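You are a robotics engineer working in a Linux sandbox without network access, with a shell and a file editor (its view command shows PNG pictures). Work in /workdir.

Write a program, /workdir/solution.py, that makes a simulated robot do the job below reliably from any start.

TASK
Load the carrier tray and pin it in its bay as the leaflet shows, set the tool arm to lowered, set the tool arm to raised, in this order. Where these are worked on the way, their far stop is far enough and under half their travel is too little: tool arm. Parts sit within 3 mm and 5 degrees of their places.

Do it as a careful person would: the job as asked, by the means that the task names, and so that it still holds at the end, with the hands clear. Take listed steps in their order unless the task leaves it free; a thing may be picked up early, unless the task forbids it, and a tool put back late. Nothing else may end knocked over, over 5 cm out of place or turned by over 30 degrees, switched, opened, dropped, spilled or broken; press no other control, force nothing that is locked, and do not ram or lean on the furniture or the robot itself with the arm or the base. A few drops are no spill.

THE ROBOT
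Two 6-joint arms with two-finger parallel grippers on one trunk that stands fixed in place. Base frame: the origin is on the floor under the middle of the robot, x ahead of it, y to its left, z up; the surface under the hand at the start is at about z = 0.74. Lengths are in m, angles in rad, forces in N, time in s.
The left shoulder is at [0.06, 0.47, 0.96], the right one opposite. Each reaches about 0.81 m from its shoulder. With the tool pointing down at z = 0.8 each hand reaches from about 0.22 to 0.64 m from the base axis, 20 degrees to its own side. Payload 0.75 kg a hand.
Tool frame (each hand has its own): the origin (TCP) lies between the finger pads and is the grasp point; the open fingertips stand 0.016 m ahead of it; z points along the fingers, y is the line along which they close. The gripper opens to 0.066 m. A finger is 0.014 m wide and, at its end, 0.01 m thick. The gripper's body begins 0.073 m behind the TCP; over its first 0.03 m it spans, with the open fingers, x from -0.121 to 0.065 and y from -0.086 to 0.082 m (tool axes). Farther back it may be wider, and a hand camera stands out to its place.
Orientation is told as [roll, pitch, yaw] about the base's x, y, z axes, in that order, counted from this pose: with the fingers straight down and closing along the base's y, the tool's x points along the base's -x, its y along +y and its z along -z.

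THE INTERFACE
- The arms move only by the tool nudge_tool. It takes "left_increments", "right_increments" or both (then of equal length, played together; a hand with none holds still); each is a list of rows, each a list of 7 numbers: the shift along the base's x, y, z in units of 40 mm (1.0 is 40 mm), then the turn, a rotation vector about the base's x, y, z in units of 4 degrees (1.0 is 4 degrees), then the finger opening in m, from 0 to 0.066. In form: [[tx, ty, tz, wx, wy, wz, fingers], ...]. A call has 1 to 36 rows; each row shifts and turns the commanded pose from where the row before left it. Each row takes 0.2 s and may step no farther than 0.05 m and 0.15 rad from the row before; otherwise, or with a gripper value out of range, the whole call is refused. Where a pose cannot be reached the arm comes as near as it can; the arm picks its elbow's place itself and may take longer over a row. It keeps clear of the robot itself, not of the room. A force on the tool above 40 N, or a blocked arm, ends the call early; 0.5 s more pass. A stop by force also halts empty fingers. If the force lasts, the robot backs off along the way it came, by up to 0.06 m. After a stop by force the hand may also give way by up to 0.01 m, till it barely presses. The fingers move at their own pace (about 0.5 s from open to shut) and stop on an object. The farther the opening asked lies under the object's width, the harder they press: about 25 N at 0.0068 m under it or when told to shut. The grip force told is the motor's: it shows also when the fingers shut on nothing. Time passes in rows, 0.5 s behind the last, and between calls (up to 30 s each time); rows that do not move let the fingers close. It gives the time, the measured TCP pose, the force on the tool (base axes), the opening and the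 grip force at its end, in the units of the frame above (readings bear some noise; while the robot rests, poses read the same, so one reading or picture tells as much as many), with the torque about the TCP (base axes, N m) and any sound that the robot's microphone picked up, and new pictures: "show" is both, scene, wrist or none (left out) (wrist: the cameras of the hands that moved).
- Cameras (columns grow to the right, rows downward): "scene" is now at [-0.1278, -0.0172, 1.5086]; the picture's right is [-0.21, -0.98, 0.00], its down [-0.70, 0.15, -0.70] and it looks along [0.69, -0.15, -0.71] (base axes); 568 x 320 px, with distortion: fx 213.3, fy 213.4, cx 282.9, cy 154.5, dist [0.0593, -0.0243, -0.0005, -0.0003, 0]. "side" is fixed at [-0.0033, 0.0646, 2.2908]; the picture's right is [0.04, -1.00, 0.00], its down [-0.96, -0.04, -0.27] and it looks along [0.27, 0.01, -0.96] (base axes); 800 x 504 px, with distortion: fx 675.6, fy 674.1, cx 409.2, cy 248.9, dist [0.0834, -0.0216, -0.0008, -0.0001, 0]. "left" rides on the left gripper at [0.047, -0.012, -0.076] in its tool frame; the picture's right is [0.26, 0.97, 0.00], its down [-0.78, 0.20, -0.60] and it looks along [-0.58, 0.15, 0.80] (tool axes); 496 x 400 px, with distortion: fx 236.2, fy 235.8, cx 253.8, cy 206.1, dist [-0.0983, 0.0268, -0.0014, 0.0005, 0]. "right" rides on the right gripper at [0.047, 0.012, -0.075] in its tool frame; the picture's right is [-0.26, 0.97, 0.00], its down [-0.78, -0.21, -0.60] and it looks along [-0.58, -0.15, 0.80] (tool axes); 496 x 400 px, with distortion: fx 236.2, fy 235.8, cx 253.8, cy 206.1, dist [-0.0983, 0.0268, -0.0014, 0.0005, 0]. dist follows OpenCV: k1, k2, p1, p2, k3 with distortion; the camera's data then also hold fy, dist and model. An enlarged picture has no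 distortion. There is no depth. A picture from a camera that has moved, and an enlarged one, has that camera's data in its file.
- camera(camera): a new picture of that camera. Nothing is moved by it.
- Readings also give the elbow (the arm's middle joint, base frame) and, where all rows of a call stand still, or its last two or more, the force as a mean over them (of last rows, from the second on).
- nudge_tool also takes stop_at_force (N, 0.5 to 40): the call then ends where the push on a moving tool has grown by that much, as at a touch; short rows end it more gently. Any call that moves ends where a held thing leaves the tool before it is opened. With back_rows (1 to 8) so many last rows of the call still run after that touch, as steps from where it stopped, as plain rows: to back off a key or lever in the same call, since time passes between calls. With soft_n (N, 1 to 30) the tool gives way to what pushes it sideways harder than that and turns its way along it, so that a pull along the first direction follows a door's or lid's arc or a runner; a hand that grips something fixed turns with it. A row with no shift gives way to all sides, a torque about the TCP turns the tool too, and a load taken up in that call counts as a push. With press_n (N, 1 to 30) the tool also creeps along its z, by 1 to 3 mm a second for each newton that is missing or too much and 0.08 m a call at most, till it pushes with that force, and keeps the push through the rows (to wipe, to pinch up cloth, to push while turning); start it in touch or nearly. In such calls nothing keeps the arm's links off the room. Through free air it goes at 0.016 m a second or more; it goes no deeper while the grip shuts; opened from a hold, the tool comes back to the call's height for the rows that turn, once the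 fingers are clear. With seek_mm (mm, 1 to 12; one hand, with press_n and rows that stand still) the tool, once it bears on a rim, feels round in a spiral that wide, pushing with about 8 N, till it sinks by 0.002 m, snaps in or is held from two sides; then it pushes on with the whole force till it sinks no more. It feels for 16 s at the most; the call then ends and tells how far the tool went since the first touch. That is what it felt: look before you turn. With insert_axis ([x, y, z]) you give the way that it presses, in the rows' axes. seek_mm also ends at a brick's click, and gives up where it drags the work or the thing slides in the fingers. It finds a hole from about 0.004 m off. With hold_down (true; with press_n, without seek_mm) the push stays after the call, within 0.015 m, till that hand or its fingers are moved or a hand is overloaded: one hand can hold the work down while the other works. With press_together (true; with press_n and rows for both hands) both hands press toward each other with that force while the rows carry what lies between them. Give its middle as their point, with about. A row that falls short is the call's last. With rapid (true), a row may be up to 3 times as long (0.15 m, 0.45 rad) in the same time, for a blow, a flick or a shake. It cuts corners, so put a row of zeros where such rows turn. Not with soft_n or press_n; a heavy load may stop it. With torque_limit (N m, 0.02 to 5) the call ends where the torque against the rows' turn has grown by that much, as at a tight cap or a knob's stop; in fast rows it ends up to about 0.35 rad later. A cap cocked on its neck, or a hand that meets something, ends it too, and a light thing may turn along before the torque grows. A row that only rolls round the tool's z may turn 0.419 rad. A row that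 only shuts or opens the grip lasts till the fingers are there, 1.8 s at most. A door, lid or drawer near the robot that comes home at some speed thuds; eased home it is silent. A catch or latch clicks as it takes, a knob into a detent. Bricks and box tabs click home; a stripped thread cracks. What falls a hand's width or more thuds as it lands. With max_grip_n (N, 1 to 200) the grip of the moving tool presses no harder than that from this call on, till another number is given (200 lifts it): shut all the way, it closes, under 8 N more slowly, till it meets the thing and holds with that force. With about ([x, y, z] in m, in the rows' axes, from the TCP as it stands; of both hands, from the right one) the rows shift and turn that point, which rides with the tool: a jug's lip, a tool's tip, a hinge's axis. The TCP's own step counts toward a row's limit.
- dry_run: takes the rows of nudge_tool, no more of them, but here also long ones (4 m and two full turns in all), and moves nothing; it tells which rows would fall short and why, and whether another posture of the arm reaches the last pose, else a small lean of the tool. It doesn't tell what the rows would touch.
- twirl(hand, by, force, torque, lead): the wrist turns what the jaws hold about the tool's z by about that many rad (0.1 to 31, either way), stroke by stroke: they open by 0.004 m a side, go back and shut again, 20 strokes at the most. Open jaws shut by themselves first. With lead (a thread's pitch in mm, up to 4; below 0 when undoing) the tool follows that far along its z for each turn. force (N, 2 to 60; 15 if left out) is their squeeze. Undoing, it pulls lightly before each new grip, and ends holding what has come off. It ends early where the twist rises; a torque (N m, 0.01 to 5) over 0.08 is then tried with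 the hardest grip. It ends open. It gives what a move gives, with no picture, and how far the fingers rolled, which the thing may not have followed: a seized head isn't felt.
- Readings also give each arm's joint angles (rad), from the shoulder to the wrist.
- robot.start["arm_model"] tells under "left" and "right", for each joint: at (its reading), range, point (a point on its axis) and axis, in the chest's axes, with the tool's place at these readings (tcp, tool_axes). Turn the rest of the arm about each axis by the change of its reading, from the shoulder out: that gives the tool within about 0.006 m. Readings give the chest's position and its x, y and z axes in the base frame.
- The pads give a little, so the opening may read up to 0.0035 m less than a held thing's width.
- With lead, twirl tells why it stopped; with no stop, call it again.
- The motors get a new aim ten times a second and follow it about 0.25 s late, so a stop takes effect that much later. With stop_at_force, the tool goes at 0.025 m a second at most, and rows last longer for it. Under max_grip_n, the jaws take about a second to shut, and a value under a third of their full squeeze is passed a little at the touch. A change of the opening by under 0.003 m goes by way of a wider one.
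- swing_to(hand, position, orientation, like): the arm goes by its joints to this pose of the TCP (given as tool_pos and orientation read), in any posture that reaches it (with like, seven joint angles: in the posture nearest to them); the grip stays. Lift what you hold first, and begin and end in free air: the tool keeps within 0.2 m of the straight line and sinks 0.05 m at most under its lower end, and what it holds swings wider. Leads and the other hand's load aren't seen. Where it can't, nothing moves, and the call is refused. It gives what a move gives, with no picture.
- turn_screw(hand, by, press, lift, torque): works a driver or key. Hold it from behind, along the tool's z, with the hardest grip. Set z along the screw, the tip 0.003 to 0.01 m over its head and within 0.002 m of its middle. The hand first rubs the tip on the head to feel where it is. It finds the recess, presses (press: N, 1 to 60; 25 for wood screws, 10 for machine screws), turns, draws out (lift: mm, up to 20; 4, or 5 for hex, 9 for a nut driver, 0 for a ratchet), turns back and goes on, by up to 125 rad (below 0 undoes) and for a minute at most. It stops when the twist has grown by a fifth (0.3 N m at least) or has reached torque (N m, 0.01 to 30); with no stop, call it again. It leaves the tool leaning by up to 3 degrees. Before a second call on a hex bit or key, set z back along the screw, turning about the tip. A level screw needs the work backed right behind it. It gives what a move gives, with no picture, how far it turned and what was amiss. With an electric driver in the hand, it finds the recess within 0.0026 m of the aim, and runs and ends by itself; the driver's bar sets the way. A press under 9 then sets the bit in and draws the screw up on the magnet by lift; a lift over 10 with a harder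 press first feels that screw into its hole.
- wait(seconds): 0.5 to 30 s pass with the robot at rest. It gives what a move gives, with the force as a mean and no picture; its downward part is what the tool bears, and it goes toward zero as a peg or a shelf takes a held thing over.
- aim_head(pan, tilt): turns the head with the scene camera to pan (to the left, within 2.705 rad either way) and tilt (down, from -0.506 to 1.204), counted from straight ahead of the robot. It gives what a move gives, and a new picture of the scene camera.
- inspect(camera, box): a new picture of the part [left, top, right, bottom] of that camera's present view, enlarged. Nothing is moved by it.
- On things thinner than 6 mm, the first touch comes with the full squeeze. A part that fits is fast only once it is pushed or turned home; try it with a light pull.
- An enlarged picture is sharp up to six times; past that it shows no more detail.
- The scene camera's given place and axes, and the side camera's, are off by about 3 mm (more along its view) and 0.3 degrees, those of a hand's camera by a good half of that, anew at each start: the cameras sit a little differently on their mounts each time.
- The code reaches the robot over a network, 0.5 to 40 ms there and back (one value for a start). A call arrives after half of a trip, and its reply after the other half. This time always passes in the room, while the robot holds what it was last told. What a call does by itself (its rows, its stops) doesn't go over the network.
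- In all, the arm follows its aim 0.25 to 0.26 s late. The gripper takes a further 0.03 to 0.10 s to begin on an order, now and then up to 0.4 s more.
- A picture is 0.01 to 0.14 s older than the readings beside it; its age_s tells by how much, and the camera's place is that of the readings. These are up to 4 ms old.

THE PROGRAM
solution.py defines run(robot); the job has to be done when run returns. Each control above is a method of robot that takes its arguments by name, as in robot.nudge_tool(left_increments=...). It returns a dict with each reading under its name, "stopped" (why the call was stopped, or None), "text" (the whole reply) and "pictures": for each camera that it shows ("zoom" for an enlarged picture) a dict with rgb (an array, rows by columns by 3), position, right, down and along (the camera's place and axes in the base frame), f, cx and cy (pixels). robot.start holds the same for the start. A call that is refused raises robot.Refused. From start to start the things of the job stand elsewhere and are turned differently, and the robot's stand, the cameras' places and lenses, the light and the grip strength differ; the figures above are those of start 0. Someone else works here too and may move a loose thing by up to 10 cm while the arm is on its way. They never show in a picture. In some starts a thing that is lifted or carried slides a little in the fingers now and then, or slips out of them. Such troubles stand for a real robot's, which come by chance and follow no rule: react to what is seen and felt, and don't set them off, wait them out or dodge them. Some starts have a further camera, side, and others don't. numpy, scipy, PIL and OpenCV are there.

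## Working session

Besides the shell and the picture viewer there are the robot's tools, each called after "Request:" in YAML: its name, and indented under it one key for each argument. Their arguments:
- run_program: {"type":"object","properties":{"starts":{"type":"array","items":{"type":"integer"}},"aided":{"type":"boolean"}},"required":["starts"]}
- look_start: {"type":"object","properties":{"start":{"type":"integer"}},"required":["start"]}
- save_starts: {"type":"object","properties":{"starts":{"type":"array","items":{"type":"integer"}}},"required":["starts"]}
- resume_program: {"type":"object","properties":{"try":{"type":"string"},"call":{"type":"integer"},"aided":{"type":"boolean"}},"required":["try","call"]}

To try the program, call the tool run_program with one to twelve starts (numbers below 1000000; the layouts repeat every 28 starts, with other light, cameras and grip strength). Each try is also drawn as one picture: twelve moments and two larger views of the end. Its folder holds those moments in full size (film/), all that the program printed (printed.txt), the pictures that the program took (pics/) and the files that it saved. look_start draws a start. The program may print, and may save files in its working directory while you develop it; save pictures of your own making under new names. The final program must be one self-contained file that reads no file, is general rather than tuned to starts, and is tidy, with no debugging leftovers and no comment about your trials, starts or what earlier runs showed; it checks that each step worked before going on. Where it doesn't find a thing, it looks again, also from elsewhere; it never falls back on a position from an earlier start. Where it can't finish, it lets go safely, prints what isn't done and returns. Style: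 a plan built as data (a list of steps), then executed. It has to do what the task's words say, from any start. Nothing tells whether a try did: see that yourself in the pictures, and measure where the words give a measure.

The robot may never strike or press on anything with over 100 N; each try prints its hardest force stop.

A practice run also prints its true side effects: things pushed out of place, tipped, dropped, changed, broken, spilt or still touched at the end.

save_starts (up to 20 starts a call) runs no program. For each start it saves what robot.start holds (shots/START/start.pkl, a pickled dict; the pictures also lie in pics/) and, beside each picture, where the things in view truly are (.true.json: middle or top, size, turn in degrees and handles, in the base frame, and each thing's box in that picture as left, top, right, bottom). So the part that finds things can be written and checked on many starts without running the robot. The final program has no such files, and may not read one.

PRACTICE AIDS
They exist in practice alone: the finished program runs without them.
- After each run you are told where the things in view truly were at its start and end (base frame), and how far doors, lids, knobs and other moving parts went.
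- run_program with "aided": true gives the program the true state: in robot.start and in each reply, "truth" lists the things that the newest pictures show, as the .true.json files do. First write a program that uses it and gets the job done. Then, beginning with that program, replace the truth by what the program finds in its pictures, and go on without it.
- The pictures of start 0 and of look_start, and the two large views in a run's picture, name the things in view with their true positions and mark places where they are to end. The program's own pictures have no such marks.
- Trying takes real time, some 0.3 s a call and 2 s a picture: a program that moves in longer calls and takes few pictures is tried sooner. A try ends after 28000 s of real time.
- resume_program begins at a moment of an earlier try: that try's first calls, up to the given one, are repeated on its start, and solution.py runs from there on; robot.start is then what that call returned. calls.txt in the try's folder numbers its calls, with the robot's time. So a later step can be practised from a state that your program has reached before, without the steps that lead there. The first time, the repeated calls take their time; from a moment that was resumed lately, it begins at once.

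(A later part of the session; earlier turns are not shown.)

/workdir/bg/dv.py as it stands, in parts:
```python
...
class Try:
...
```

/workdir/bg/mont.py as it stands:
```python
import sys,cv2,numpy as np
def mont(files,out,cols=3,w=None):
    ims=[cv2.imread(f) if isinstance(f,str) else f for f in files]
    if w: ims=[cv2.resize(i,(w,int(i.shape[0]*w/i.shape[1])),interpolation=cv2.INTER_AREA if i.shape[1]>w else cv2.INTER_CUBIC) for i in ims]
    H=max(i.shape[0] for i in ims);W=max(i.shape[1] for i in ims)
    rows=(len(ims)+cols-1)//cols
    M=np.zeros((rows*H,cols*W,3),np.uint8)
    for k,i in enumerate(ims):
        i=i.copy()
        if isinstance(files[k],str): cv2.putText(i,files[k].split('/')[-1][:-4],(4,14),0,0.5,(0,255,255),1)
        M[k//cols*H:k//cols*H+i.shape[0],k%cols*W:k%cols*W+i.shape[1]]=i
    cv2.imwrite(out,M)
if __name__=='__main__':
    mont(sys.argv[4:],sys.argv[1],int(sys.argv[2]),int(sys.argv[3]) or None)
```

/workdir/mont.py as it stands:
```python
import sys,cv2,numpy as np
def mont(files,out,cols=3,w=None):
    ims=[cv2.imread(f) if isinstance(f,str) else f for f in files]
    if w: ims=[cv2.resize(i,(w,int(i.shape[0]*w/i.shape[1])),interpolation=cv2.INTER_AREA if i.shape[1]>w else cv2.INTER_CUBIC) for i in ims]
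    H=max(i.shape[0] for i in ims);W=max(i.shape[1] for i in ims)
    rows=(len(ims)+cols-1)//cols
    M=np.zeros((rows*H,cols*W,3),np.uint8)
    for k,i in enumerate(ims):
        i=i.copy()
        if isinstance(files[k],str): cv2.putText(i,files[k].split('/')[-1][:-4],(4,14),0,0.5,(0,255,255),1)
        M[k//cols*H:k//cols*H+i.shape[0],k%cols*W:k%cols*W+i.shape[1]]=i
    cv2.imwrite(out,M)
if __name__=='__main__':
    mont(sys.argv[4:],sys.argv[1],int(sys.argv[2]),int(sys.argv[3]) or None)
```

```bash
cd /workdir && cat src/f_know.py
```

```text
# ---------------------------------------------------------------- what is known of the room

LEVEL = (0.02, 0.02, 0.003, 0.02, 0.02, 0.2)        # slack of a thing that stands on a known surface
FLAT = (0.02, 0.02, 0.0001, 0.002, 0.002, 0.2)
TILTED = (0.003, 0.003, 0.004, 0.06, 0.06, 0.0)
FREE = (0.03, 0.03, 0.03, 0.15, 0.15, 0.15)
NEAR = (0.004, 0.004, 0.004, 0.05, 0.05, 0.08)
STANDING, LYING = (0.01, 0.01, 0.004, 0.03, 0.03, 0.2), (0.01, 0.01, 0.0025, 0.07, 0.07, 0.2)
SOCKETED = (0.002, 0.002, 0.005, 0.08, 0.08, 0.05)
BROAD, NARROW = (10, 8, 6, 4, 3, 2, 2), (5, 3, 2, 2)
HEAD_ERRORS = np.r_[[0.004] * 3, [0.006] * 3]
ARM_ERRORS = np.r_[0.025, 0.02, 0.02, [0.055] * 3, [0.008] * 3, [0.002] * 3, [0.0035] * 3]
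RING_MARKS = [(x, y) for y in (195.6, 138.7) for x in (-119.0, -43.5, 32.2)]    # on the leaflet, pocket by pocket
TRAY_FOOT = MM * np.vstack([grid((-95, 96), (-43, 44), 9.5), grid((-15, 16), (-157, -45), 10)])
PINNED = shift(y=-0.1416, z=PIN_SEAT)      # the pin's pose in the tray's frame


def colour_at(view, points):
    layers = np.median(view.sample(view.layers, points), axis=0)
    return RED if layers[RED] > 0.2 else BLUE if layers[BLUE] > 0.25 else DARK


def seat(pocket, turned=False):
    """A coil's pose in a pocket, in the tray's frame."""
    return shift(*np.array(POCKETS[pocket]) * MM, SEAT) @ spin(EZ, np.pi * turned)


@dataclass
class Sighting:
    """A landmark as one of the cameras saw it."""
    eye: object
    state: np.ndarray       # what the camera's pose is reckoned from
    thing: Thing
    seen: np.ndarray        # the landmark's pose in the camera's frame
    weights: np.ndarray

    def misfit(self, errors, frame):
        expected, middle = inverse(self.eye.camera(self.state, errors)) @ frame, self.thing.kind.shape.middle
        return self.weights @ np.r_[carry(expected, middle) - carry(self.seen, middle), turn_of(expected @ inverse(self.seen))]


class Room:
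    def __init__(self, robot):
        self.head, self.arms = Head(robot), [Arm(robot, "left"), Arm(robot, "right")]
        self.bay = self.rack = self.leaflet = self.tool_arm = self.tray = None
        self.parts = []         # the coils and the pin
        self.order = []         # for each pocket, the kind of coil and its pose in the tray's frame
        self.voids = []         # places where a part was looked for in vain
        self.sightings, self.surveys = [], 0

    def things(self, without):
        return [thing for thing in (self.bay, self.rack, self.leaflet, self.tool_arm, self.tray, *self.parts)
                if thing and thing not in without]

    def boxes(self, *without):
        """All that an arm has to keep clear of."""
        fixed = SURROUNDINGS + placed(self.bay.frame, TOWER + BACK_OF_BENCH) + ([] if self.surveys else UNSURVEYED)
        return fixed + [box for thing in self.things(without) for box in thing.boxes]

    def obstacles(self, thing):
        """All that an arm has to keep clear of while it moves a thing."""
        return self.boxes(thing, *(self.riders() if thing is self.tray else ()))

    def screens(self, *without):
        """All that may hide something from a camera. The bay's plate lies under the things and is left out."""
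        solids = [solid.at(thing.frame) for thing in self.things(without)
                  for solid in thing.kind.shape.solids[thing is self.bay:]]
        return solids + (solids_of(placed(self.bay.frame, TOWER)) if self.bay else [])

    def on_surface(self, spots):
        """The spots, each set on top of what lies there: the bench, the bay's plate, the rack or the tray."""
        spots = np.c_[spots[:, :2], np.full(len(spots), BENCH)]
        for centre, half in (self.bay.boxes[0], self.rack.boxes[0], self.tray.boxes[1]):
            inside = (np.abs(carry(inverse(centre), spots)[:, :2]) < half[:2]).all(1)
            spots[inside, 2] = centre[2, 3] + half[2]
        return spots

    def rested(self, part):
        """The nearest pose in which a part would rest on what lies under it."""
        rest = max(part.kind.rests, key=lambda rest: rest[0, 2, :3] @ part.frame[2, :3])[0]
        levels = self.on_surface(part.middle + 0.006 * DIRECTIONS)[:, 2]
        level = levels[np.abs(levels + rest[2, 3] - part.frame[2, 3]).argmin()]
        return shift(*part.mark[:2], level) @ spin(EZ, heading(part.frame)) @ rest

    def rests(self, view, kind, frame):
        """The poses in which a part that appears in this one neither floats over what lies under it nor reaches into it.
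        One that juts out over the plate's edge stands higher than the spot under its mark."""
        sight = view.frame[:3, 3] - frame[:3, 3]
        for rest in (frame, pose(PLATE * sight / sight[2]) @ frame):
            feet = carry(rest, 0.6 * kind.marks[1:])
            if max((self.on_surface(feet) - feet)[:, 2].max(), (rest - self.rested(Thing(kind, rest)))[2, 3]) < 0.006:
                yield rest

    def riders(self):
        """The parts that are in the tray."""
        body = self.tray.boxes[1:2]
        return [part for part in self.parts if part.snug or clearance(body, part.frame[None, :3, 3], 0) < 0.002]

    def occupant(self, kind, local):
        frame = self.tray.frame @ local
        return next((part for part in self.parts if part.kind is kind and part.off(frame) < 0.003), None)

    def seated(self):
        """The coils that sit as the leaflet shows."""
        return [coil for coil in itertools.starmap(self.occupant, self.order) if coil]

    def pinned(self):
        return self.occupant(PIN, PINNED)

    def loose(self):
        in_place = self.seated() + [self.pinned()]
        return [part for part in self.parts if part not in in_place]

    def move_tray(self, frame):
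        for part in self.riders():
            part.frame = frame @ inverse(self.tray.frame) @ part.frame
        self.tray.frame = frame

    # -- the cameras' errors

    def note(self, eye, state, thing, match):
        camera = eye.camera(state, eye.errors)
        axes = np.kron(np.eye(2), camera[:3, :3].T)
        sight = np.r_[carry(inverse(camera) @ match.frame, thing.kind.shape.middle), 0, 0, 0]
        least = np.diag(np.repeat([0.0006, 0.0035], 3) ** 2) + 0.005 ** 2 * np.outer(sight, sight)
        weights = np.linalg.inv(np.linalg.cholesky(4 * axes @ match.doubt @ axes.T + least))
        self.sightings.append(Sighting(eye, state, thing, inverse(camera) @ match.frame, weights))

    def adjust(self):
        """Finds the errors of the arms and cameras, and the landmarks' places, that best explain all sightings."""
        eyes, landmarks = [self.head, *self.arms], list(dict.fromkeys(sighting.thing for sighting in self.sightings))
        scales = np.r_[HEAD_ERRORS, ARM_ERRORS, ARM_ERRORS, np.tile([0.05, 0.05, 0.2], len(landmarks))]

        def unpack(values):
            *errors, moves = np.split(values * scales, (6, 21, 36))
            return dict(zip(eyes, errors)), {thing: thing.frame @ shift(x, y) @ spin(EZ, angle)
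                                             for thing, (x, y, angle) in zip(landmarks, moves.reshape(-1, 3))}

        def misfits(values):
            errors, frames = unpack(values)
            return np.concatenate([values] + [each.misfit(errors[each.eye], frames[each.thing]) for each in self.sightings])

        start = np.r_[np.concatenate([eye.errors for eye in eyes]), np.zeros(3 * len(landmarks))] / scales
        errors, frames = unpack(least_squares(misfits, start, loss="soft_l1", f_scale=2.5, ftol=1e-3, max_nfev=12).x)
        for eye in eyes:
            eye.errors = errors[eye]
        for thing in landmarks:
            thing.frame = frames[thing]
        self.tool_arm.frame = levelled(self.bay.frame, self.tool_arm.frame[2, 3])

    # -- large things, by the scene camera

    def locate(self, kind, attitudes, spots):
        """Searches the overview for a thing and measures it in an enlarged picture. None if it isn't seen."""
        overview = self.head.overview
        frames = overview.search(kind.sketch, attitudes, spots, 1.0, 6, 0.03)
        roughs = [overview.fit(kind.sketch, frame, LEVEL, (3, 2, 2)) for frame in frames]
        for rough in sorted(roughs, key=lambda match: -match.score)[:3]:
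            thing = Thing(kind, rough.frame)
            view = self.head.look(thing.bounds(1.15)).among(self.screens(self.tray, *self.parts))
            match = view.fit(kind.shape, rough.frame, LEVEL, BROAD[2:])
            if match.score > 0.55 and match.seen > 0.5:
                thing.frame = match.frame
                return thing, view
        return None, None

    def landmark(self, kind, attitudes, spots):
        thing, view = self.locate(kind, attitudes, spots)
        if thing:
            self.note(self.head, self.head.told, thing, view.fit(kind.shape, thing.frame, FREE, NARROW))
            thing.frame = levelled(thing.frame, BENCH)
        return thing

    def find_fixtures(self):
        self.bay = self.bay or self.landmark(BAY, spin(EZ, np.arange(-110, -69, 5) * DEG),
                                             grid((0.35, 0.75), (-0.35, 0.35), 0.005, BENCH))
        if not self.bay:
            raise Trouble("the bay isn't in sight")
        self.rack = self.rack or self.landmark(RACK, spin(EZ, heading(self.bay.frame) + np.arange(-10, 11, 5) * DEG),
                                               grid((0.22, 0.7), (-0.6, 0.6), 0.004, BENCH))
        self.tool_arm = Thing(HEAD, self.bay.frame)
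        if not self.rack:
            raise Trouble("the rack isn't in sight")

    def read_leaflet(self):
        attitudes = spin(EZ, np.arange(-126, -53, 4) * DEG) @ spin(EX, 60 * DEG)
        self.leaflet, view = self.locate(LEAFLET, attitudes, grid((0.45, 0.85), (-0.65, 0.65), 0.006, BENCH))
        if not self.leaflet:
            raise Trouble("the leaflet isn't in sight")

        def patch(x, y):
            return carry(self.leaflet.frame, np.array([(x + a, y + b, 0) for a in (-3, 0, 3) for b in (-14, -12, 12, 14)]) * MM)

        order = []
        for pocket, (x, y) in enumerate(RING_MARKS):
            ends = [patch(x, y), patch(x - 49, y)]
            lights = [np.median(view.sample(view.layers[..., BRIGHT], end)) for end in ends]
            if abs(lights[0] - lights[1]) < 0.2:
                raise Trouble("a ring on the leaflet can't be made out")
            turned = lights[1] < lights[0]
            order.append((COILS[colour_at(view, ends[int(turned)])], seat(pocket, turned)))
        self.order = order

    def before_bay(self, frame):
        """Whether the tray in this pose lies in line with the bay's guides."""
        local = inverse(self.bay.frame) @ frame
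        return abs(local[0, 3]) < 0.012 and -0.15 < local[1, 3] < 0.012 and abs(heading(local)) < 8 * DEG

    def under_tray(self, frame):
        """The height of what lies under each point of the tray's foot."""
        foot, heights = carry(frame, TRAY_FOOT), np.full(len(TRAY_FOOT), BENCH)
        for centre, half in self.bay.boxes[:1] if self.before_bay(frame) else self.bay.boxes + self.rack.boxes:
            over = (np.abs(carry(inverse(centre), foot)) < half)[:, :2].all(1)
            heights = np.maximum(heights, over * (centre[2, 3] + half[2]))
        return heights

    def tray_rest(self, frame):
        """The tray's pose made level, unless it lies tilted over some edge, and the further slack that this leaves."""
        heights = self.under_tray(frame)
        level = heights[np.linalg.norm(TRAY_FOOT, axis=1) < 0.025].min()
        return (levelled(frame, level), np.zeros(6)) if heights.max() < level + MM else (frame, np.array(TILTED))

    def find_tray(self):
        spots = grid((0.2, 0.72), (-0.6, 0.7), 0.007, BENCH + 0.003)
        overview = self.head.overview
        cream = cv2.dilate(overview.stands_out(CREAM, 61), np.ones((5, 5)))
        spots = spots[overview.sample(cream, spots + TRAY_TOP * EZ) > 0.12]
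        tray, view = self.locate(TRAY, spin(EZ, np.arange(0, 360, 6) * DEG), spots)
        if not tray:
            raise Trouble("the tray isn't in sight")
        rest, slack = self.tray_rest(tray.frame)
        frame = view.fit(TRAY.shape, tray.frame, slack + FLAT, BROAD[2:], rest).frame
        self.tray = self.tray or Thing(TRAY, frame)
        self.move_tray(self.tray_rest(frame)[0])
        return view

    # -- coils and pin

    @staticmethod
    def judged(view, kind, match, expected, known=False):
        """The part that a match stands for. A coil counts for nothing if its ring has another colour."""
        ring = carry(match.frame, RING)
        ring = ring[view.holds(view.project(ring)) & ~hidden(view.solids, ring, view.frame[:3, 3])]
        right = kind is PIN or (colour_at(view, ring) == kind.colour if len(ring) > 3 else known)
        askew = np.linalg.norm(match.frame[2, :3] - expected[2, :3])
        return Thing(kind, match.frame, right * match.score * min(1.0, match.seen / 0.45) - 0.3 * max(askew - 0.05, 0))

    def identify(self, view, kind, frame, slack):
        """Fits a part near this pose."""
        match = view.fit(kind.sketch, frame, slack, (5, 4, 3))
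        if match.score > 0.4:
            match = view.fit(kind.shape, match.frame, slack, (3, 2, 2), frame)
        return self.judged(view, kind, match, frame)

    def find_again(self, view, part):
        """Fits a known part, from many poses round its own if need be."""
        view, slack = view.among(self.screens(part)), STANDING if part.upright else LYING
        prior = part.frame if part.snug else self.rested(part)
        match = view.fit(part.kind.shape, part.frame, slack, BROAD[2:], prior)
        if match.score < 0.62 and match.seen > 0.3:
            match = view.settle(part.kind.shape, [match.frame, part.frame, prior], slack, level_axes(view.frame[:3, 0]), prior)
        return self.judged(view, part.kind, match, prior, known=True)

    def snap(self, part, local):
        """If a part is seen in the socket at this pose in the tray's frame, it takes the socket's pose."""
        frame, middle = self.tray.frame @ local, part.kind.shape.middle
        part.snug = bool((np.abs(carry(inverse(frame) @ part.frame, middle) - middle) < (0.0035, 0.0035, 0.004)).all())
        part.frame = frame if part.snug else part.frame
        return part

    def candidates(self, view, spots):
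        """All that looks like a coil or the pin, over these spots or in the tray's pockets."""
        spots, found = self.on_surface(spots), []
        spots = spots[view.holds(view.project(spots), -20)]
        if not len(spots):
            return found
        view = view.among(self.screens(*self.parts))
        scale = view.focal[0] / np.linalg.norm(np.median(spots, axis=0) - view.frame[:3, 3]) * MM       # pixels a mm
        for kind in (*COILS.values(), PIN):
            striking = cv2.dilate(view.stands_out(kind.colour, int(35 * scale) | 1), np.ones((int(4 * scale) | 1,) * 2))
            for attitudes in kind.rests:
                likely = spots[view.sample(striking, spots + carry(attitudes[0], kind.marks[0])) > 0.3]
                slack = STANDING if lean(attitudes[0]) < 0.1 else LYING
                frames = view.search(kind.sketch, attitudes, likely, 1.7 * scale, 10 if kind.colour == DARK else 5, 0.012)
                found += [self.identify(view, kind, rest, slack) for frame in frames for rest in self.rests(view, kind, frame)]
        seats = itertools.starmap(seat, itertools.product(range(len(POCKETS)), (False, True)))
        for kind, local in [*itertools.product(COILS.values(), seats), (PIN, PINNED)]:
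            frame = self.tray.frame @ local
            if np.linalg.norm((spots - carry(frame, kind.marks[0]))[:, :2], axis=1).min() < 0.005:
                found.append(self.snap(self.identify(view, kind, frame, SOCKETED), local))
        return found

    def lacking(self, parts):
        """The kinds of part that the job needs beyond these."""
        needed = [kind for kind, _ in self.order] + [PIN]
        known = [part.kind for part in parts] + [arm.load.kind for arm in self.arms if arm.load]
        return [kind for kind in dict.fromkeys(needed) if known.count(kind) < needed.count(kind)]

    def adopt(self, found, eye, kept=()):
        """Takes the best finds for the parts, leaving out those that merely read the same edges in another way."""
        def merit(part):
            voids = sum(np.linalg.norm(part.middle - void) < 0.012 for void in self.voids)
            return part.score + 0.1 * part.upright + 0.1 * part.snug + 0.2 * part.checked - 0.1 * voids * part.doubtful

        self.parts = list(kept)
        for part in sorted(found, key=merit, reverse=True):
            if merit(part) < 0.55 or (part.kind not in self.lacking(self.parts) and part.score < 0.8):
                continue
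            points = carry(part.frame, part.kind.sketch.outline(carry(inverse(part.frame), eye))[0])
            solids = solids_of([(centre, half + 0.0015) for other in self.parts for centre, half in other.boxes])
            if hidden(solids, eye + 1.3 * (points - eye), eye).mean() < 0.45:
                self.parts.append(part)

    def unchanged(self, view, part):
        """Whether a picture leaves it likely that a part is still where it was."""
        match = view.among(self.screens(part)).fit(part.kind.shape, part.frame, NEAR, NARROW)
        confirmed = match.score > 0.55 - 0.15 * part.snug and part.off(match.frame) < 0.007
        return part.score > 0 and (confirmed or match.seen < 0.25)

    def survey(self):
        """Finds the tray and the parts with the scene camera, tile by tile. The arms have to be out of its way."""
        @cache
        def view_of(tile):
            within = spots[tiles == tile]
            return self.head.look(corners(within.min(0) - (0.03, 0.03, 0), within.max(0) + (0.03, 0.03, 0.06)))

        self.find_tray()
        spots = grid((0.18, 0.74), (-0.66, 0.62), 0.0025, BENCH)
        local = carry(inverse(self.bay.frame), spots)
        spots = spots[(local[:, 1] > BENCH_FRONT) & (local[:, 1] < 0.16)]
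        tiles = np.floor((spots[:, :2] - spots[:, :2].min(0)) / (0.24, 0.33)) @ (100, 1)
        self.parts = [part for part in self.parts
                      if self.unchanged(view_of(tiles[np.linalg.norm(spots - part.mark, axis=1).argmin()]), part)]
        if self.lacking(self.parts):
            found = [part for tile in np.unique(tiles) for part in self.candidates(view_of(tile), spots[tiles == tile])]
            self.adopt(found + [part for part in self.parts if part.checked], self.head.told[:3, 3])
        self.surveys += 1

    def revise(self, view, point, radius, sought=None):
        """Takes the parts round a point from a picture of a hand's camera. Of the old ones only the sought one is given up."""
        spots = point + grid((-radius, radius), (-radius, radius), 0.0025)
        spots = spots[np.linalg.norm(spots - point, axis=1) < radius]
        found = [part for part in self.candidates(view, spots) if part.score > 0.58]
        inside = [part for part in self.parts
                  if part is sought or (np.linalg.norm((part.mark - point)[:2]) < radius and not part.snug)]
        for part in inside:
            again = self.find_again(view, part)
            found += [again] if again.score > (0.47 if part.checked or part.score > 0.7 else 0.6) else []
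        for part in found:
            part.checked = True
        self.adopt(found, view.frame[:3, 3], [part for part in self.parts if part not in inside])
        for part in inside:
            replaced = any(np.linalg.norm(other.middle - part.middle) < 0.02 for other in self.parts)
            if part is not sought and part.kind in self.lacking(self.parts) and not replaced:
                self.parts.append(part)

    def sighted(self, part):
        """What a hand's camera has found of this part's kind near its place, or None."""
        finds = [other for other in self.parts
                 if other.kind is part.kind and other.checked and np.linalg.norm(other.middle - part.middle) < 0.05]
        return min(finds, key=lambda other: other.off(part.frame), default=None)

    # -- places to be

    def viewpoints(self, arm, point, distances):
        """The postures from which an arm's camera has a clear sight of a point."""
        attitudes = np.array([spin(EZ, yaw * DEG) @ pose(rotation=POINTING_DOWN) @ spin(EY, tilt * DEG) @ spin(EX, roll * DEG)
                              for yaw in range(0, 360, 30) for tilt in (-15, 5, 25, 45) for roll in (-25, 0, 25)])
        sights = [carry(arm.mount, (0, -0.12 * far, far)) for far in distances]
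        joints = arm.solve(np.vstack([pose(point) @ attitudes @ pose(-sight) for sight in sights]))
        joints = joints[strain(joints) < 0.8]
        joints = joints[clearance(self.boxes(), *arm.balls(joints, WIDE)) > 0.015]
        solids = solids_of(placed(self.bay.frame, TOWER) + self.tool_arm.boxes + self.leaflet.boxes)
        return joints[~hidden(solids, arm.camera(joints, arm.errors)[:, :3, 3], point)]

    def free_places(self, thing, avoid):
        """Poses on the bench or the bay's plate where there is room for a thing: upright, or lying if it lies now."""
        spots = self.on_surface(carry(self.bay.frame, grid((-0.48, 0.49), (-0.25, 0.0), 0.04)))
        attitudes = [spin(EZ, np.arange(0, 360, 30) * DEG)]
        attitudes += [rest[::5] for rest in thing.kind.rests[1:] if rest[0, 2, :3] @ thing.frame[2, :3] > 0.8]
        spots = spots[spots[:, 2] < BENCH + 1.5 * PLATE]
        frames = (pose(spots)[:, None] @ np.vstack(attitudes)).reshape(-1, 4, 4)
        levels = spots[:, 2:].repeat(sum(map(len, attitudes)), 0)
        balls = carried(thing.kind.balls, np.eye(4))
        centres = balls[:, :3] @ frames[:, :3, :3].swapaxes(1, 2) + frames[:, None, :3, 3]
        free = clearance(self.boxes(thing, *self.riders()) + list(avoid), centres + 0.016 * EZ, balls[:, 3]) > 0.009
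        for aside in corners((-0.022, -0.022), (0.022, 0.022)):
            probes = centres.reshape(-1, 3) + (*aside, 0)
            level = self.on_surface(probes)[:, 2] - 10 * (carry(inverse(self.bay.frame), probes)[:, 1] < BENCH_FRONT)
            free &= (np.abs(level.reshape(len(frames), -1) - levels) < 0.003).all(1)
        others = [box for part in self.parts if part is not thing for box in part.boxes]
        return frames[free & (clearance(others, centres, balls[:, 3]) > 0.025 if others else True)]
```

```bash
cd /workdir && grep -E "parts|hop|STEP" runs/031_start214/dev.txt | cut -c1-400; python3 - <<'E'
from dv import *
t=Try('031_start214'); print(sorted(t.views))
E
```

```text
[1 0s] STEP move the arms out of the camera's way 6
[3 2s] STEP find the bay 2
[6 11s] STEP read the leaflet 2
[8 15s] STEP calibrate the left arm 4
[29 77s] STEP calibrate the right arm 4
[49 184s] STEP survey the bench 6
[61 293s]   parts [('blu', 0.87, '', [230, -193, 769], 1), ('blu', 0.86, '', [532, -210, 768], 1), ('red', 0.83, '', [518, -373, 767], 1), ('bla', 0.78, '', [362, 3, 779], 1), ('red', 0.76, '', [539, -36, 779], 1), ('pin', 0.69, '', [242, 39, 765], 1), ('bla', np.float64(0.67), '', [304, -202, 746], 85)]
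[62 296s] STEP find all parts 3
[65 312s]   parts [('blu', 0.87, '', [230, -193, 769], 1), ('blu', 0.86, '', [532, -210, 768], 1), ('red', 0.83, '', [518, -373, 767], 1), ('bla', 0.78, '', [362, 3, 779], 1), ('red', 0.76, '', [539, -36, 779], 1), ('bla', np.float64(0.67), '', [304, -202, 746], 85), ('pin', 0.78, 'c', [243, 39, 764], 1)]
[69 342s]   parts [('blu', 0.87, '', [230, -193, 769], 1), ('blu', 0.86, '', [532, -210, 768], 1), ('red', 0.83, '', [518, -373, 767], 1), ('bla', 0.78, '', [362, 3, 779], 1), ('red', 0.76, '', [539, -36, 779], 1), ('pin', 0.78, 'c', [243, 39, 764], 1), ('bla', 0.64, 'c', [299, -201, 792], 1)]
[69 342s] STEP load coil 1 6
[69 344s]   hop black coil left final 0.7 from [353.8 2.6 749.4|-0.2 -0.5 1.0] to [348.9 231.1 752.0|0.0 0.0 159.4] lean 15 w 0.0065 gc 0.17
[73 355s]   parts [('blu', 0.87, '', [230, -193, 769], 1), ('blu', 0.86, '', [532, -210, 768], 1), ('red', 0.83, '', [518, -373, 767], 1), ('red', 0.76, '', [539, -36, 779], 1), ('pin', 0.78, 'c', [243, 39, 764], 1), ('bla', 0.64, 'c', [299, -201, 792], 1), ('bla', 0.86, 'c', [360, 2, 778], 0)]
[93 390s] STEP load coil 2 6
[93 408s]   hop blue coil right relay 3.6 from [234.1 -186.2 738.8|0.2 -0.7 -116.0] to [295.1 -80.3 750.0|0.0 0.0 30.0] lean 15 w 0.0065 gc 0.17
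[96 424s]   parts [('blu', 0.86, '', [532, -210, 768], 1), ('red', 0.83, '', [518, -373, 767], 1), ('red', 0.76, '', [539, -36, 779], 1), ('pin', 0.78, 'c', [243, 39, 764], 1), ('bla', 0.64, 'c', [299, -201, 792], 1), ('bla', 0.86, 'cs', [342, 234, 782], 0), ('blu', 0.77, 'c', [230, -193, 770], 2)]
[111 449s] STEP load coil 2 6
[111 450s]   hop blue coil left final 0.2 from [293.4 -80.4 750.0|0.0 0.0 30.0] to [292.7 253.0 751.8|-0.3 0.4 159.3] lean 15 w 0.0065 gc 0.17
[116 465s]   parts [('blu', 0.86, '', [532, -210, 768], 1), ('red', 0.83, '', [518, -373, 767], 1), ('red', 0.76, '', [539, -36, 779], 1), ('pin', 0.78, 'c', [243, 39, 764], 1), ('bla', 0.64, 'c', [299, -201, 792], 1), ('bla', 0.86, 'cs', [342, 234, 782], 0), ('blu', 0.8, 'c', [301, -76, 778], 0)]
[135 498s] STEP load coil 3 6
[135 528s]   hop blue coil right relay 4.9 from [524.5 -212.3 737.7|-0.5 -0.3 11.5] to [335.1 -80.2 750.0|-0.0 -0.0 -150.0] lean 45 w 0.0065 gc 1.17
[138 547s]   parts [('red', 0.83, '', [518, -373, 767], 1), ('red', 0.76, '', [539, -36, 779], 1), ('pin', 0.78, 'c', [243, 39, 764], 1), ('bla', 0.64, 'c', [299, -201, 792], 1), ('bla', 0.86, 'cs', [342, 235, 782], 0), ('blu', 0.8, 'cs', [285, 256, 781], 0), ('blu', 0.89, 'c', [529, -209, 769], 1)]
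[154 580s] STEP load coil 3 6
[154 581s]   hop blue coil left final 0.2 from [334.8 -78.6 750.0|-0.0 -0.0 -150.0] to [422.1 251.4 752.1|-0.4 0.4 159.3] lean 15 w 0.0065 gc 0.17
[159 600s]   parts [('red', 0.83, '', [518, -373, 767], 1), ('red', 0.76, '', [539, -36, 779], 1), ('pin', 0.78, 'c', [243, 39, 764], 1), ('bla', 0.64, 'c', [299, -201, 792], 1), ('bla', 0.86, 'cs', [342, 235, 782], 0), ('blu', 0.8, 'cs', [285, 256, 781], 0), ('blu', 0.83, 'c', [329, -82, 777], 2)]
[177 636s] STEP load coil 4 6
[177 674s]   hop red coil right relay 3.8 from [518.7 -380.8 737.2|-0.5 -0.4 93.3] to [335.1 -80.2 750.0|0.0 0.0 30.0] lean 15 w 0.0065 gc 0.17
[180 687s]   parts [('red', 0.76, '', [539, -36, 779], 1), ('pin', 0.78, 'c', [243, 39, 764], 1), ('bla', 0.64, 'c', [299, -201, 792], 1), ('bla', 0.86, 'cs', [341, 234, 781], 0), ('blu', 0.8, 'cs', [284, 255, 781], 0), ('blu', 0.83, 'cs', [414, 254, 781], 0), ('red', 0.85, 'c', [516, -371, 768], 0)]
[197 712s] STEP load coil 4 6
[197 715s]   hop red coil left final 0.2 from [335.6 -80.1 750.0|0.0 0.0 30.0] to [363.9 272.3 751.3|0.3 -0.3 159.5] lean 15 w 0.0065 gc 0.17
[202 734s]   parts [('red', 0.76, '', [539, -36, 779], 1), ('pin', 0.78, 'c', [243, 39, 764], 1), ('bla', 0.64, 'c', [299, -201, 792], 1), ('bla', 0.86, 'cs', [341, 234, 781], 0), ('blu', 0.8, 'cs', [284, 255, 781], 0), ('blu', 0.83, 'cs', [414, 254, 781], 0), ('red', 0.8, 'c', [343, -77, 778], 0)]
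[222 773s] STEP load coil 5 6
[222 807s]   hop red coil right relay 14.8 from [535.3 -43.2 749.3|-0.7 -0.4 62.3] to [414.9 0.0 750.0|0.0 0.0 90.0] lean 50 w 0.003 gc 6.0
[226 828s]   parts [('pin', 0.78, 'c', [243, 39, 764], 1), ('bla', 0.64, 'c', [299, -201, 792], 1), ('bla', 0.86, 'cs', [343, 235, 782], 1), ('blu', 0.8, 'cs', [286, 255, 782], 1), ('blu', 0.83, 'cs', [416, 255, 781], 1), ('red', 0.8, 'cs', [359, 276, 781], 1), ('red', 0.72, 'c', [538, -36, 781], 1)]
[239 882s] STEP load coil 5 6
[239 883s]   hop red coil left final 4.3 from [417.3 3.9 750.0|0.0 0.0 90.0] to [407.8 210.9 751.0|0.8 0.4 159.9] lean 30 w 0.0065 gc 0.67
[244 896s]   parts [('pin', 0.78, 'c', [243, 39, 764], 1), ('bla', 0.64, 'c', [299, -201, 792], 1), ('bla', 0.86, 'cs', [343, 235, 782], 1), ('blu', 0.8, 'cs', [286, 255, 782], 1), ('blu', 0.83, 'cs', [416, 255, 781], 1), ('red', 0.8, 'cs', [359, 276, 781], 1), ('red', 0.73, 'c', [412, 14, 779], 1)]
[276 944s] STEP load coil 6 6
[276 955s]   hop black coil right relay 3.6 from [299.3 -208.8 762.2|0.3 -1.4 89.9] to [295.1 -80.3 750.0|0.0 0.0 30.0] lean 15 w 0.0065 gc 0.17
[279 979s]   parts [('pin', 0.78, 'c', [243, 39, 764], 1), ('bla', 0.86, 'cs', [342, 235, 782], 1), ('blu', 0.8, 'cs', [285, 257, 781], 1), ('blu', 0.83, 'cs', [415, 255, 782], 1), ('red', 0.8, 'cs', [358, 277, 782], 1), ('red', 0.73, 'cs', [399, 214, 782], 1), ('bla', 0.6, 'c', [301, -199, 756], 85)]
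[279 979s] STEP load coil 6 6
[279 980s] STEP survey the bench 6
[284 995s]   parts [('pin', 0.78, 'c', [243, 39, 764], 1), ('bla', 0.86, 'cs', [342, 235, 782], 0), ('blu', 0.8, 'cs', [285, 256, 782], 0), ('blu', 0.83, 'cs', [414, 255, 782], 0), ('red', 0.8, 'cs', [357, 276, 782], 0), ('red', 0.73, 'cs', [399, 213, 782], 0), ('bla', 0.6, 'c', [301, -199, 756], 85)]
[285 998s] STEP load coil 6 5
[285 998s] STEP survey the bench 6
[289 1010s]   parts [('pin', 0.78, 'c', [243, 39, 764], 1), ('bla', 0.86, 'cs', [342, 235, 782], 0), ('blu', 0.8, 'cs', [285, 256, 782], 0), ('blu', 0.83, 'cs', [414, 255, 782], 0), ('red', 0.8, 'cs', [357, 276, 782], 0), ('red', 0.73, 'cs', [399, 213, 782], 0), ('bla', 0.6, 'c', [301, -199, 756], 85)]
[290 1014s] STEP load coil 6 4
[3, 4, 5, 6, 7, 8, 9, 11, 13, 16, 19, 22, 25, 28, 31, 32, 34, 36, 38, 41, 44, 46, 48, 51, 52, 53, 54, 55, 56, 57, 58, 59, 60, 61, 64, 68, 72, 74, 78, 81, 83, 86, 92, 95, 97, 101, 104, 115, 117, 122, 124, 126, 128, 134, 137, 139, 143, 146, 158, 160, 164, 166, 168, 170, 176, 179, 181, 186, 189, 201, 203, 208, 210, 212, 215, 221, 225, 227, 231, 233, 243, 245, 250, 252, 254, 258, 265, 269, 275, 278, 280, 281, 282, 283, 284, 285, 286, 287, 288, 289]
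```

```bash
cd /workdir && rm -f pics/m.png; cat sh.py; timeout 100 python3 sh.py 031_start214 "[53,54,55,68,278]" 3
```

```text
from dv import *
import sys
T=Try(sys.argv[1]); ids=eval(sys.argv[2]); ids=[i for i in ids if i in T.views]
ims=[T.show(i,1) for i in ids]
ims=[cv2.resize(im,(496,400)) for im in ims]
cols=int(sys.argv[3]) if len(sys.argv)>3 else 3
while len(ims)%cols: ims.append(ims[0]*0)
cv2.imwrite('pics/m.png',np.vstack([np.hstack(ims[k:k+cols]) for k in range(0,len(ims),cols)])); print(ids)
[53, 54, 55, 68, 278]
```

View /workdir/pics/m.png

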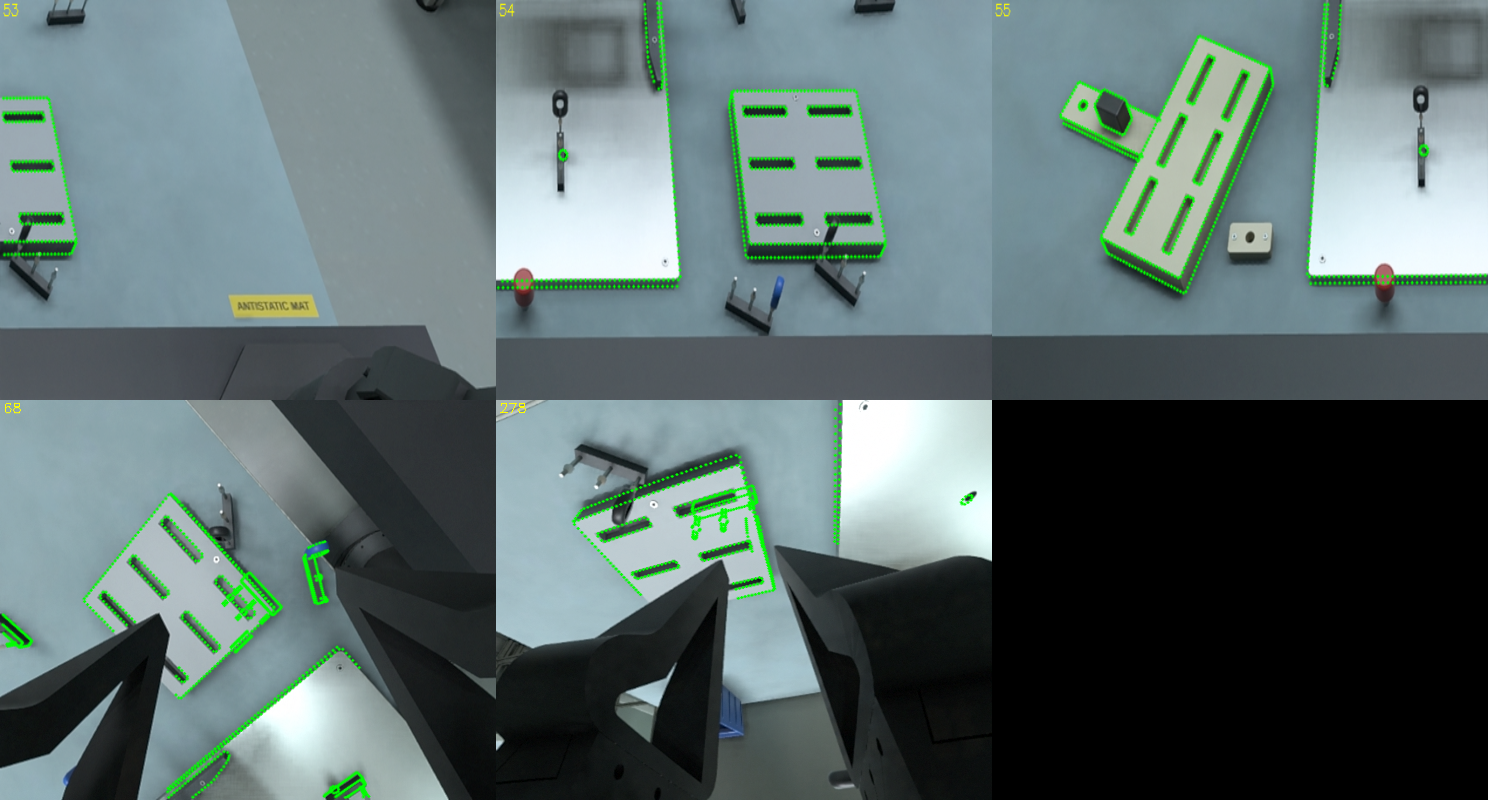

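```bash
cd /workdir && cat src/c_vision.py; sed -n 1,75p src/b_shapes.py
```

```text
# ---------------------------------------------------------------- finding shapes in pictures

@dataclass
class Match:
    frame: np.ndarray       # the thing's pose
    score: float            # the share of its visible outline that lies on edges of the picture
    seen: float             # the share of its outline that is in view
    doubt: np.ndarray       # the covariance of the pose's shift and turn


def frame_of(picture):
    """The camera's pose as it is told with a picture."""
    axes = np.array([picture["right"], picture["down"], picture["along"]]).T
    return pose(picture["position"], Rotation.from_matrix(axes).as_matrix())


class View:
    """A picture with its camera's pose, and the solids that may stand in the way."""

    def __init__(self, picture, frame, solids=()):
        self.frame = frame
        self.focal = np.array([picture["f"], picture.get("fy", picture["f"])])
        self.centre = np.array([picture["cx"], picture["cy"]])
        self.bend = np.array(picture.get("dist", [0, 0]))[:2]
        self.rgb, self.solids = picture["rgb"], list(solids)
        self.size = np.array(self.rgb.shape[1::-1])
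        red, green, blue = cv2.GaussianBlur(self.rgb.astype(np.float32), (0, 0), 0.7).transpose(2, 0, 1)
        total = red + green + blue + 45
        light = 0.55 * total ** 0.3
        self.layers = np.dstack([-light, 1.8 * (red - green) / total, 3.0 * (blue - green) / total,
                                 3.0 * (red - blue) / total, light, light])

    def among(self, solids):
        view = copy.copy(self)
        view.solids = self.solids + solids
        return view

    def box_round(self, points, least):
        """The part of the picture, at least so wide, that holds these points."""
        pixels = self.project(points)
        half = self.size / 2 * np.clip((np.ptp(pixels, axis=0) / self.size).max(), least / self.size[0], 1)
        centre = ((pixels.min(0) + pixels.max(0)) / 2).clip(half, self.size - half)
        return np.r_[centre - half, centre + half].round().astype(int).tolist()

    def project(self, points):
        local = carry(inverse(self.frame), points)
        flat = local[..., :2] / np.maximum(local[..., 2:], 1e-3)
        square = np.minimum((flat ** 2).sum(-1, keepdims=True), 3.0)
        return self.centre + self.focal * flat * (1 + self.bend[0] * square + self.bend[1] * square ** 2)

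    def holds(self, pixels, margin=2):
        return ((pixels >= margin) & (pixels < self.size - 1 - margin)).all(-1)

    def outline(self, shape, frame, clip=True):
        """A shape's visible outline: points in the room, pixels, outward normals in the picture, kinds."""
        eye = self.frame[:3, 3]
        points, along, out, kinds = shape.outline(carry(inverse(frame), eye))
        points, along, out = carry(frame, points), along @ frame[:3, :3].T, out @ frame[:3, :3].T
        pixels = self.project(points)
        normals = unit(self.project(points + along * 1e-4) - pixels)[:, ::-1] * (1, -1)
        normals *= np.sign((normals * (self.project(points + out * 1e-4) - pixels)).sum(1, keepdims=True))
        keep = self.holds(pixels) if clip else np.ones(len(points), bool)
        if clip and keep.any():
            keep[keep] = ~hidden(self.solids, points[keep], eye)
        return points[keep], pixels[keep], normals[keep], kinds[keep]

    def edges_near(self, pixels, normals, kinds, reach):
        """The offset of the best edge along each normal, and its strength from 0 to 1."""
        steps = np.arange(-reach - 1, reach + 1.01, 0.5)
        spots = (pixels[:, None] + normals[:, None] * steps[:, None]).astype(np.float32)
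        profile = np.zeros(spots.shape[:2], np.float32)
        for kind in np.unique(kinds):
            rows = kinds == kind
            profile[rows] = cv2.remap(np.ascontiguousarray(self.layers[..., kind]), spots[rows], None,
                                      cv2.INTER_LINEAR, borderMode=cv2.BORDER_REPLICATE)
        fall = profile[:, :-2] - profile[:, 2:]
        fall = np.where((kinds == ANY)[:, None], np.abs(fall), fall)
        before, here, after = fall[:, :-2], fall[:, 1:-1], fall[:, 2:]
        steps = steps[2:-2]
        merit = np.where((here >= before) & (here > after), np.maximum(here, 0), 0) * np.exp(-0.5 * (steps / reach) ** 2)
        best, rows = merit.argmax(1), np.arange(len(pixels))
        before, here, after = before[rows, best], here[rows, best], after[rows, best]
        offsets = steps[best] + 0.25 * np.clip((after - before) / np.maximum(2 * here - before - after, 1e-6), -1, 1)
        here = np.where(merit[rows, best] > 0, here, 0)
        return offsets, here ** 2 / (here ** 2 + 0.025 ** 2)

    def sample(self, image, points):
        pixels = np.rint(self.project(points)).astype(int).clip(0, self.size - 1)
        return image[pixels[..., 1], pixels[..., 0]]

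    def stands_out(self, kind, width):
        """How much each pixel has more of this kind than what lies around it."""
        return cv2.morphologyEx(np.ascontiguousarray(self.layers[..., kind]), cv2.MORPH_TOPHAT, np.ones((width, width)))

    def slopes(self, blur):
        """The direction in which each layer rises, as complex numbers no longer than 1."""
        soft = cv2.GaussianBlur(self.layers, (0, 0), blur)
        slope = (np.gradient(soft, axis=1) + 1j * np.gradient(soft, axis=0)).astype(np.complex64)
        slope[[0, -1]] = slope[:, [0, -1]] = 0
        return slope / np.sqrt(np.abs(slope) ** 2 + (0.025 / blur) ** 2)

    def search(self, shape, attitudes, spots, blur, count=1, spacing=0.01):
        """Tries the shape in every attitude at every spot, and gives the best poses that lie apart."""
        if not len(spots):
            return []
        slopes, middle = self.slopes(blur), spots.mean(0)
        outlines = [self.outline(shape, pose(middle) @ attitude, clip=False) for attitude in attitudes]
        points, _, normals, kinds = (np.concatenate(part) for part in zip(*outlines))
        inward = (-normals[:, 0] + 1j * normals[:, 1]).astype(np.complex64)
        sizes = np.array([len(outline[0]) for outline in outlines])
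        pixels = self.project(spots)
        cells = np.unique(pixels // (0.04 * self.focal), axis=0, return_inverse=True)[1].ravel()
        merits = np.zeros((len(spots), len(attitudes)), np.float32)
        for cell in range(cells.max() + 1):
            rows = np.flatnonzero(cells == cell)
            centre = spots[rows].mean(0)
            drawn = np.rint(self.project(points - middle + centre)).astype(np.int32)
            moved = np.rint(pixels[rows] - self.project(centre)).astype(np.int32)[:, None]
            across, down = ((drawn[:, k] + moved[..., k]).clip(0, self.size[k] - 1) for k in (0, 1))
            fall = (slopes.take((down * self.size[0] + across) * slopes.shape[2] + kinds) * inward).real
            merits[rows] = np.add.reduceat(np.where(kinds == ANY, np.abs(fall) - 0.2, fall), sizes.cumsum() - sizes, 1) / sizes
        found, axes = [], np.array(attitudes)[:, :3, :3]
        while len(found) < count and merits.max() > 0.2:
            row, column = np.unravel_index(merits.argmax(), merits.shape)
            found.append(pose(spots[row]) @ attitudes[column])
            alike = (axes * axes[column]).sum((1, 2)) > 1 + 2 * np.cos(20 * DEG)
            merits[np.ix_(np.linalg.norm(spots - spots[row], axis=1) < spacing, alike)] = 0
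        return found

    def fit(self, shape, frame, slack, reaches=(6, 4, 3, 2, 2), prior=None, axes=None):
        """Moves a shape onto the picture's edges. slack: how far it may be off the prior (m, rad), along the axes."""
        prior = frame if prior is None else prior
        axes = np.eye(3) if axes is None else axes
        stiffness = np.kron(np.eye(2), axes.T) / np.array(slack)[:, None]
        grain = max(1.0, self.focal[0] / 900)
        for reach in reaches:
            points, pixels, normals, kinds = self.outline(shape, frame)
            if len(points) < 8:
                return Match(frame, 0.0, 0.0, np.eye(6))
            offsets, strength = self.edges_near(pixels, normals, kinds, round(reach * grain))
            middle = carry(frame, shape.middle)
            pull = np.stack([((self.project(points + axis * 1e-5) - pixels) * normals).sum(1) / 1e-5 for axis in np.eye(3)], 1)
            rates = np.c_[pull, np.cross(points - middle, pull)]
            away = stiffness @ np.r_[middle - carry(prior, shape.middle), turn_of(frame @ inverse(prior))]
            step = np.zeros(6)
            for spread in np.array([0.8, 0.5, 0.35, 0.3]) * reach * grain:
                weights = strength / (1 + ((offsets - rates @ step) / spread) ** 2) ** 2
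                doubt = np.linalg.inv((rates.T * weights) @ rates + stiffness.T @ stiffness)
                step = doubt @ ((rates.T * weights) @ offsets - stiffness.T @ away)
            frame = pose(middle + step[:3], turn(step[3:])) @ pose(-middle) @ frame
        misses = (offsets - rates @ step) / grain
        whole = len(self.outline(shape, frame, clip=False)[0])
        return Match(frame, float(np.mean(strength * np.exp(-0.5 * misses ** 2))), len(points) / whole, doubt)

    def settle(self, shape, frames, slack, axes, prior=None):
        """Fits a shape from these poses, and then from poses round the best, lest it stay on a neighbouring edge."""
        def best_of(starts, *rivals):
            matches = [*rivals, *(self.fit(shape, start, slack, (3, 2, 2, 2), prior, axes) for start in starts)]
            return max(matches, key=lambda match: match.score)

        best = best_of(frames[:1])
        if best.score < 0.6:
            best = best_of(frames[1:], best)
        for size in (4, 2, 1, 1) if best.score < 0.6 else (1.5, 1):
            if best.score < 0.75:
                middle, side = carry(best.frame, shape.middle), axes[:, 1]
                sight = unit(middle - self.frame[:3, 3])
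                ways = np.zeros((4, 6))
                ways[:3, :3], ways[3, 3:] = MM * np.array([0.5 * np.cross(sight, side), sight, 0.4 * side]), 2 * DEG * side
                mixes = np.vstack([np.eye(4), -np.eye(4), corners((-1, -1, 0, -1), (1, 1, 0, 1))[[0, 1, 4, 5, 8, 9, 12, 13]]])
                best = best_of([pose(middle) @ motion(size * mix @ ways) @ pose(-middle) @ best.frame for mix in mixes], best)
        return best


# ---------------------------------------------------------------- shapes of the things

DARK, RED, BLUE, CREAM, BRIGHT, ANY = range(6)      # how the inside of an outline differs from its outside
NONE = np.zeros(3)
DIRECTIONS = np.vstack([np.eye(3), -np.eye(3), unit(corners((-1, -1, -1), (1, 1, 1)))])


class Solid:
    """A convex body that hides what lies behind it."""

    def __init__(self, points, planes=None):
        self.points = np.asarray(points, float)
        self.planes = np.unique(ConvexHull(self.points).equations.round(6), axis=0) if planes is None else planes

    def at(self, frame):
        normals = self.planes[:, :3] @ frame[:3, :3].T
        return Solid(carry(frame, self.points), np.c_[normals, self.planes[:, 3] - normals @ frame[:3, 3]])


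def hidden(solids, points, eye):
    """Which of the points an eye can't see for the solids."""
    if not solids:
        return np.zeros(len(points), bool)
    planes = np.vstack([solid.planes for solid in solids])
    firsts = np.cumsum([0] + [len(solid.planes) for solid in solids[:-1]])
    start, end = points @ planes[:, :3].T + planes[:, 3], planes[:, :3] @ eye + planes[:, 3]
    share = start / np.where(start == end, 1e-12, start - end)
    enter = np.maximum.reduceat(np.where(start > end, share, 0), firsts, 1)
    leave = np.minimum.reduceat(np.where(start <= end, share, 1), firsts, 1)
    return (np.maximum(enter, 0) < np.minimum(leave, 1)).any(1)


class Shape:
    """Points along the edges by which a thing is seen. It is built in mm and gives its outline in m."""

    def __init__(self, middle, spacing):
        self.middle, self.spacing = np.array(middle) * MM, spacing
        self.table, self.solids = np.zeros((0, 19)), []

    def edge(self, a, b, kind, out=NONE, faces=(NONE, NONE), shown=0, radius=0.0, swell=0.0):
        """An edge that is seen where just so many of its two faces are shown to the eye."""
        a, b = np.array(a, float), np.array(b, float)
        count = max(1, round(np.linalg.norm(b - a) / self.spacing))
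        rows = [np.r_[(a + share * (b - a)) * MM, unit(b - a), out, faces[0], faces[1], shown, radius * MM, swell * MM, kind]
                for share in (np.arange(count) + 0.5) / count]
        self.table = np.vstack([self.table] + rows)

    def rim(self, path, kind, face=EZ):
        """A line on a face, with the inside on the left of the path."""
        for a, b in zip(np.array(path, float), np.array(path[1:], float)):
            self.edge(a, b, kind, unit(np.cross(b - a, face)), (face, NONE), 1)

    def tube(self, path, radius, kind, swell=0.0):
        """A wire, which is thicker by the swell to either side along x."""
        for (a, b), side in itertools.product(zip(path, path[1:]), (1, -1)):
            self.edge(a, b, kind, radius=side * radius, swell=swell)

    def ball(self, centre, radius, kind):
        for way in DIRECTIONS[[2, 6, 8, 10, 12]]:
            self.tube([centre - 0.1 * way, centre + 0.1 * way], radius, kind)

    def prism(self, loop, low, high, kind, crease=None, upright=True, inset=0.3, foot=None):
        """A body between two heights, over a convex anticlockwise loop."""
        loop = np.array(loop, float)
        ring = [np.c_[loop, np.full(len(loop), z)] for z in (low, high)]
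        sides = unit(np.cross(np.roll(ring[0], -1, 0) - ring[0], EZ))
        for k, side in enumerate(sides):
            after = (k + 1) % len(loop)
            self.edge(ring[0][k], ring[0][after], foot or kind, unit(side - EZ), (side, -EZ), 1)
            self.edge(ring[1][k], ring[1][after], kind, unit(side + EZ), (side, EZ), 1)
            if crease is not None:
                self.edge(ring[1][k], ring[1][after], crease, unit(side - EZ), (side, EZ), 2)
            if upright:
```

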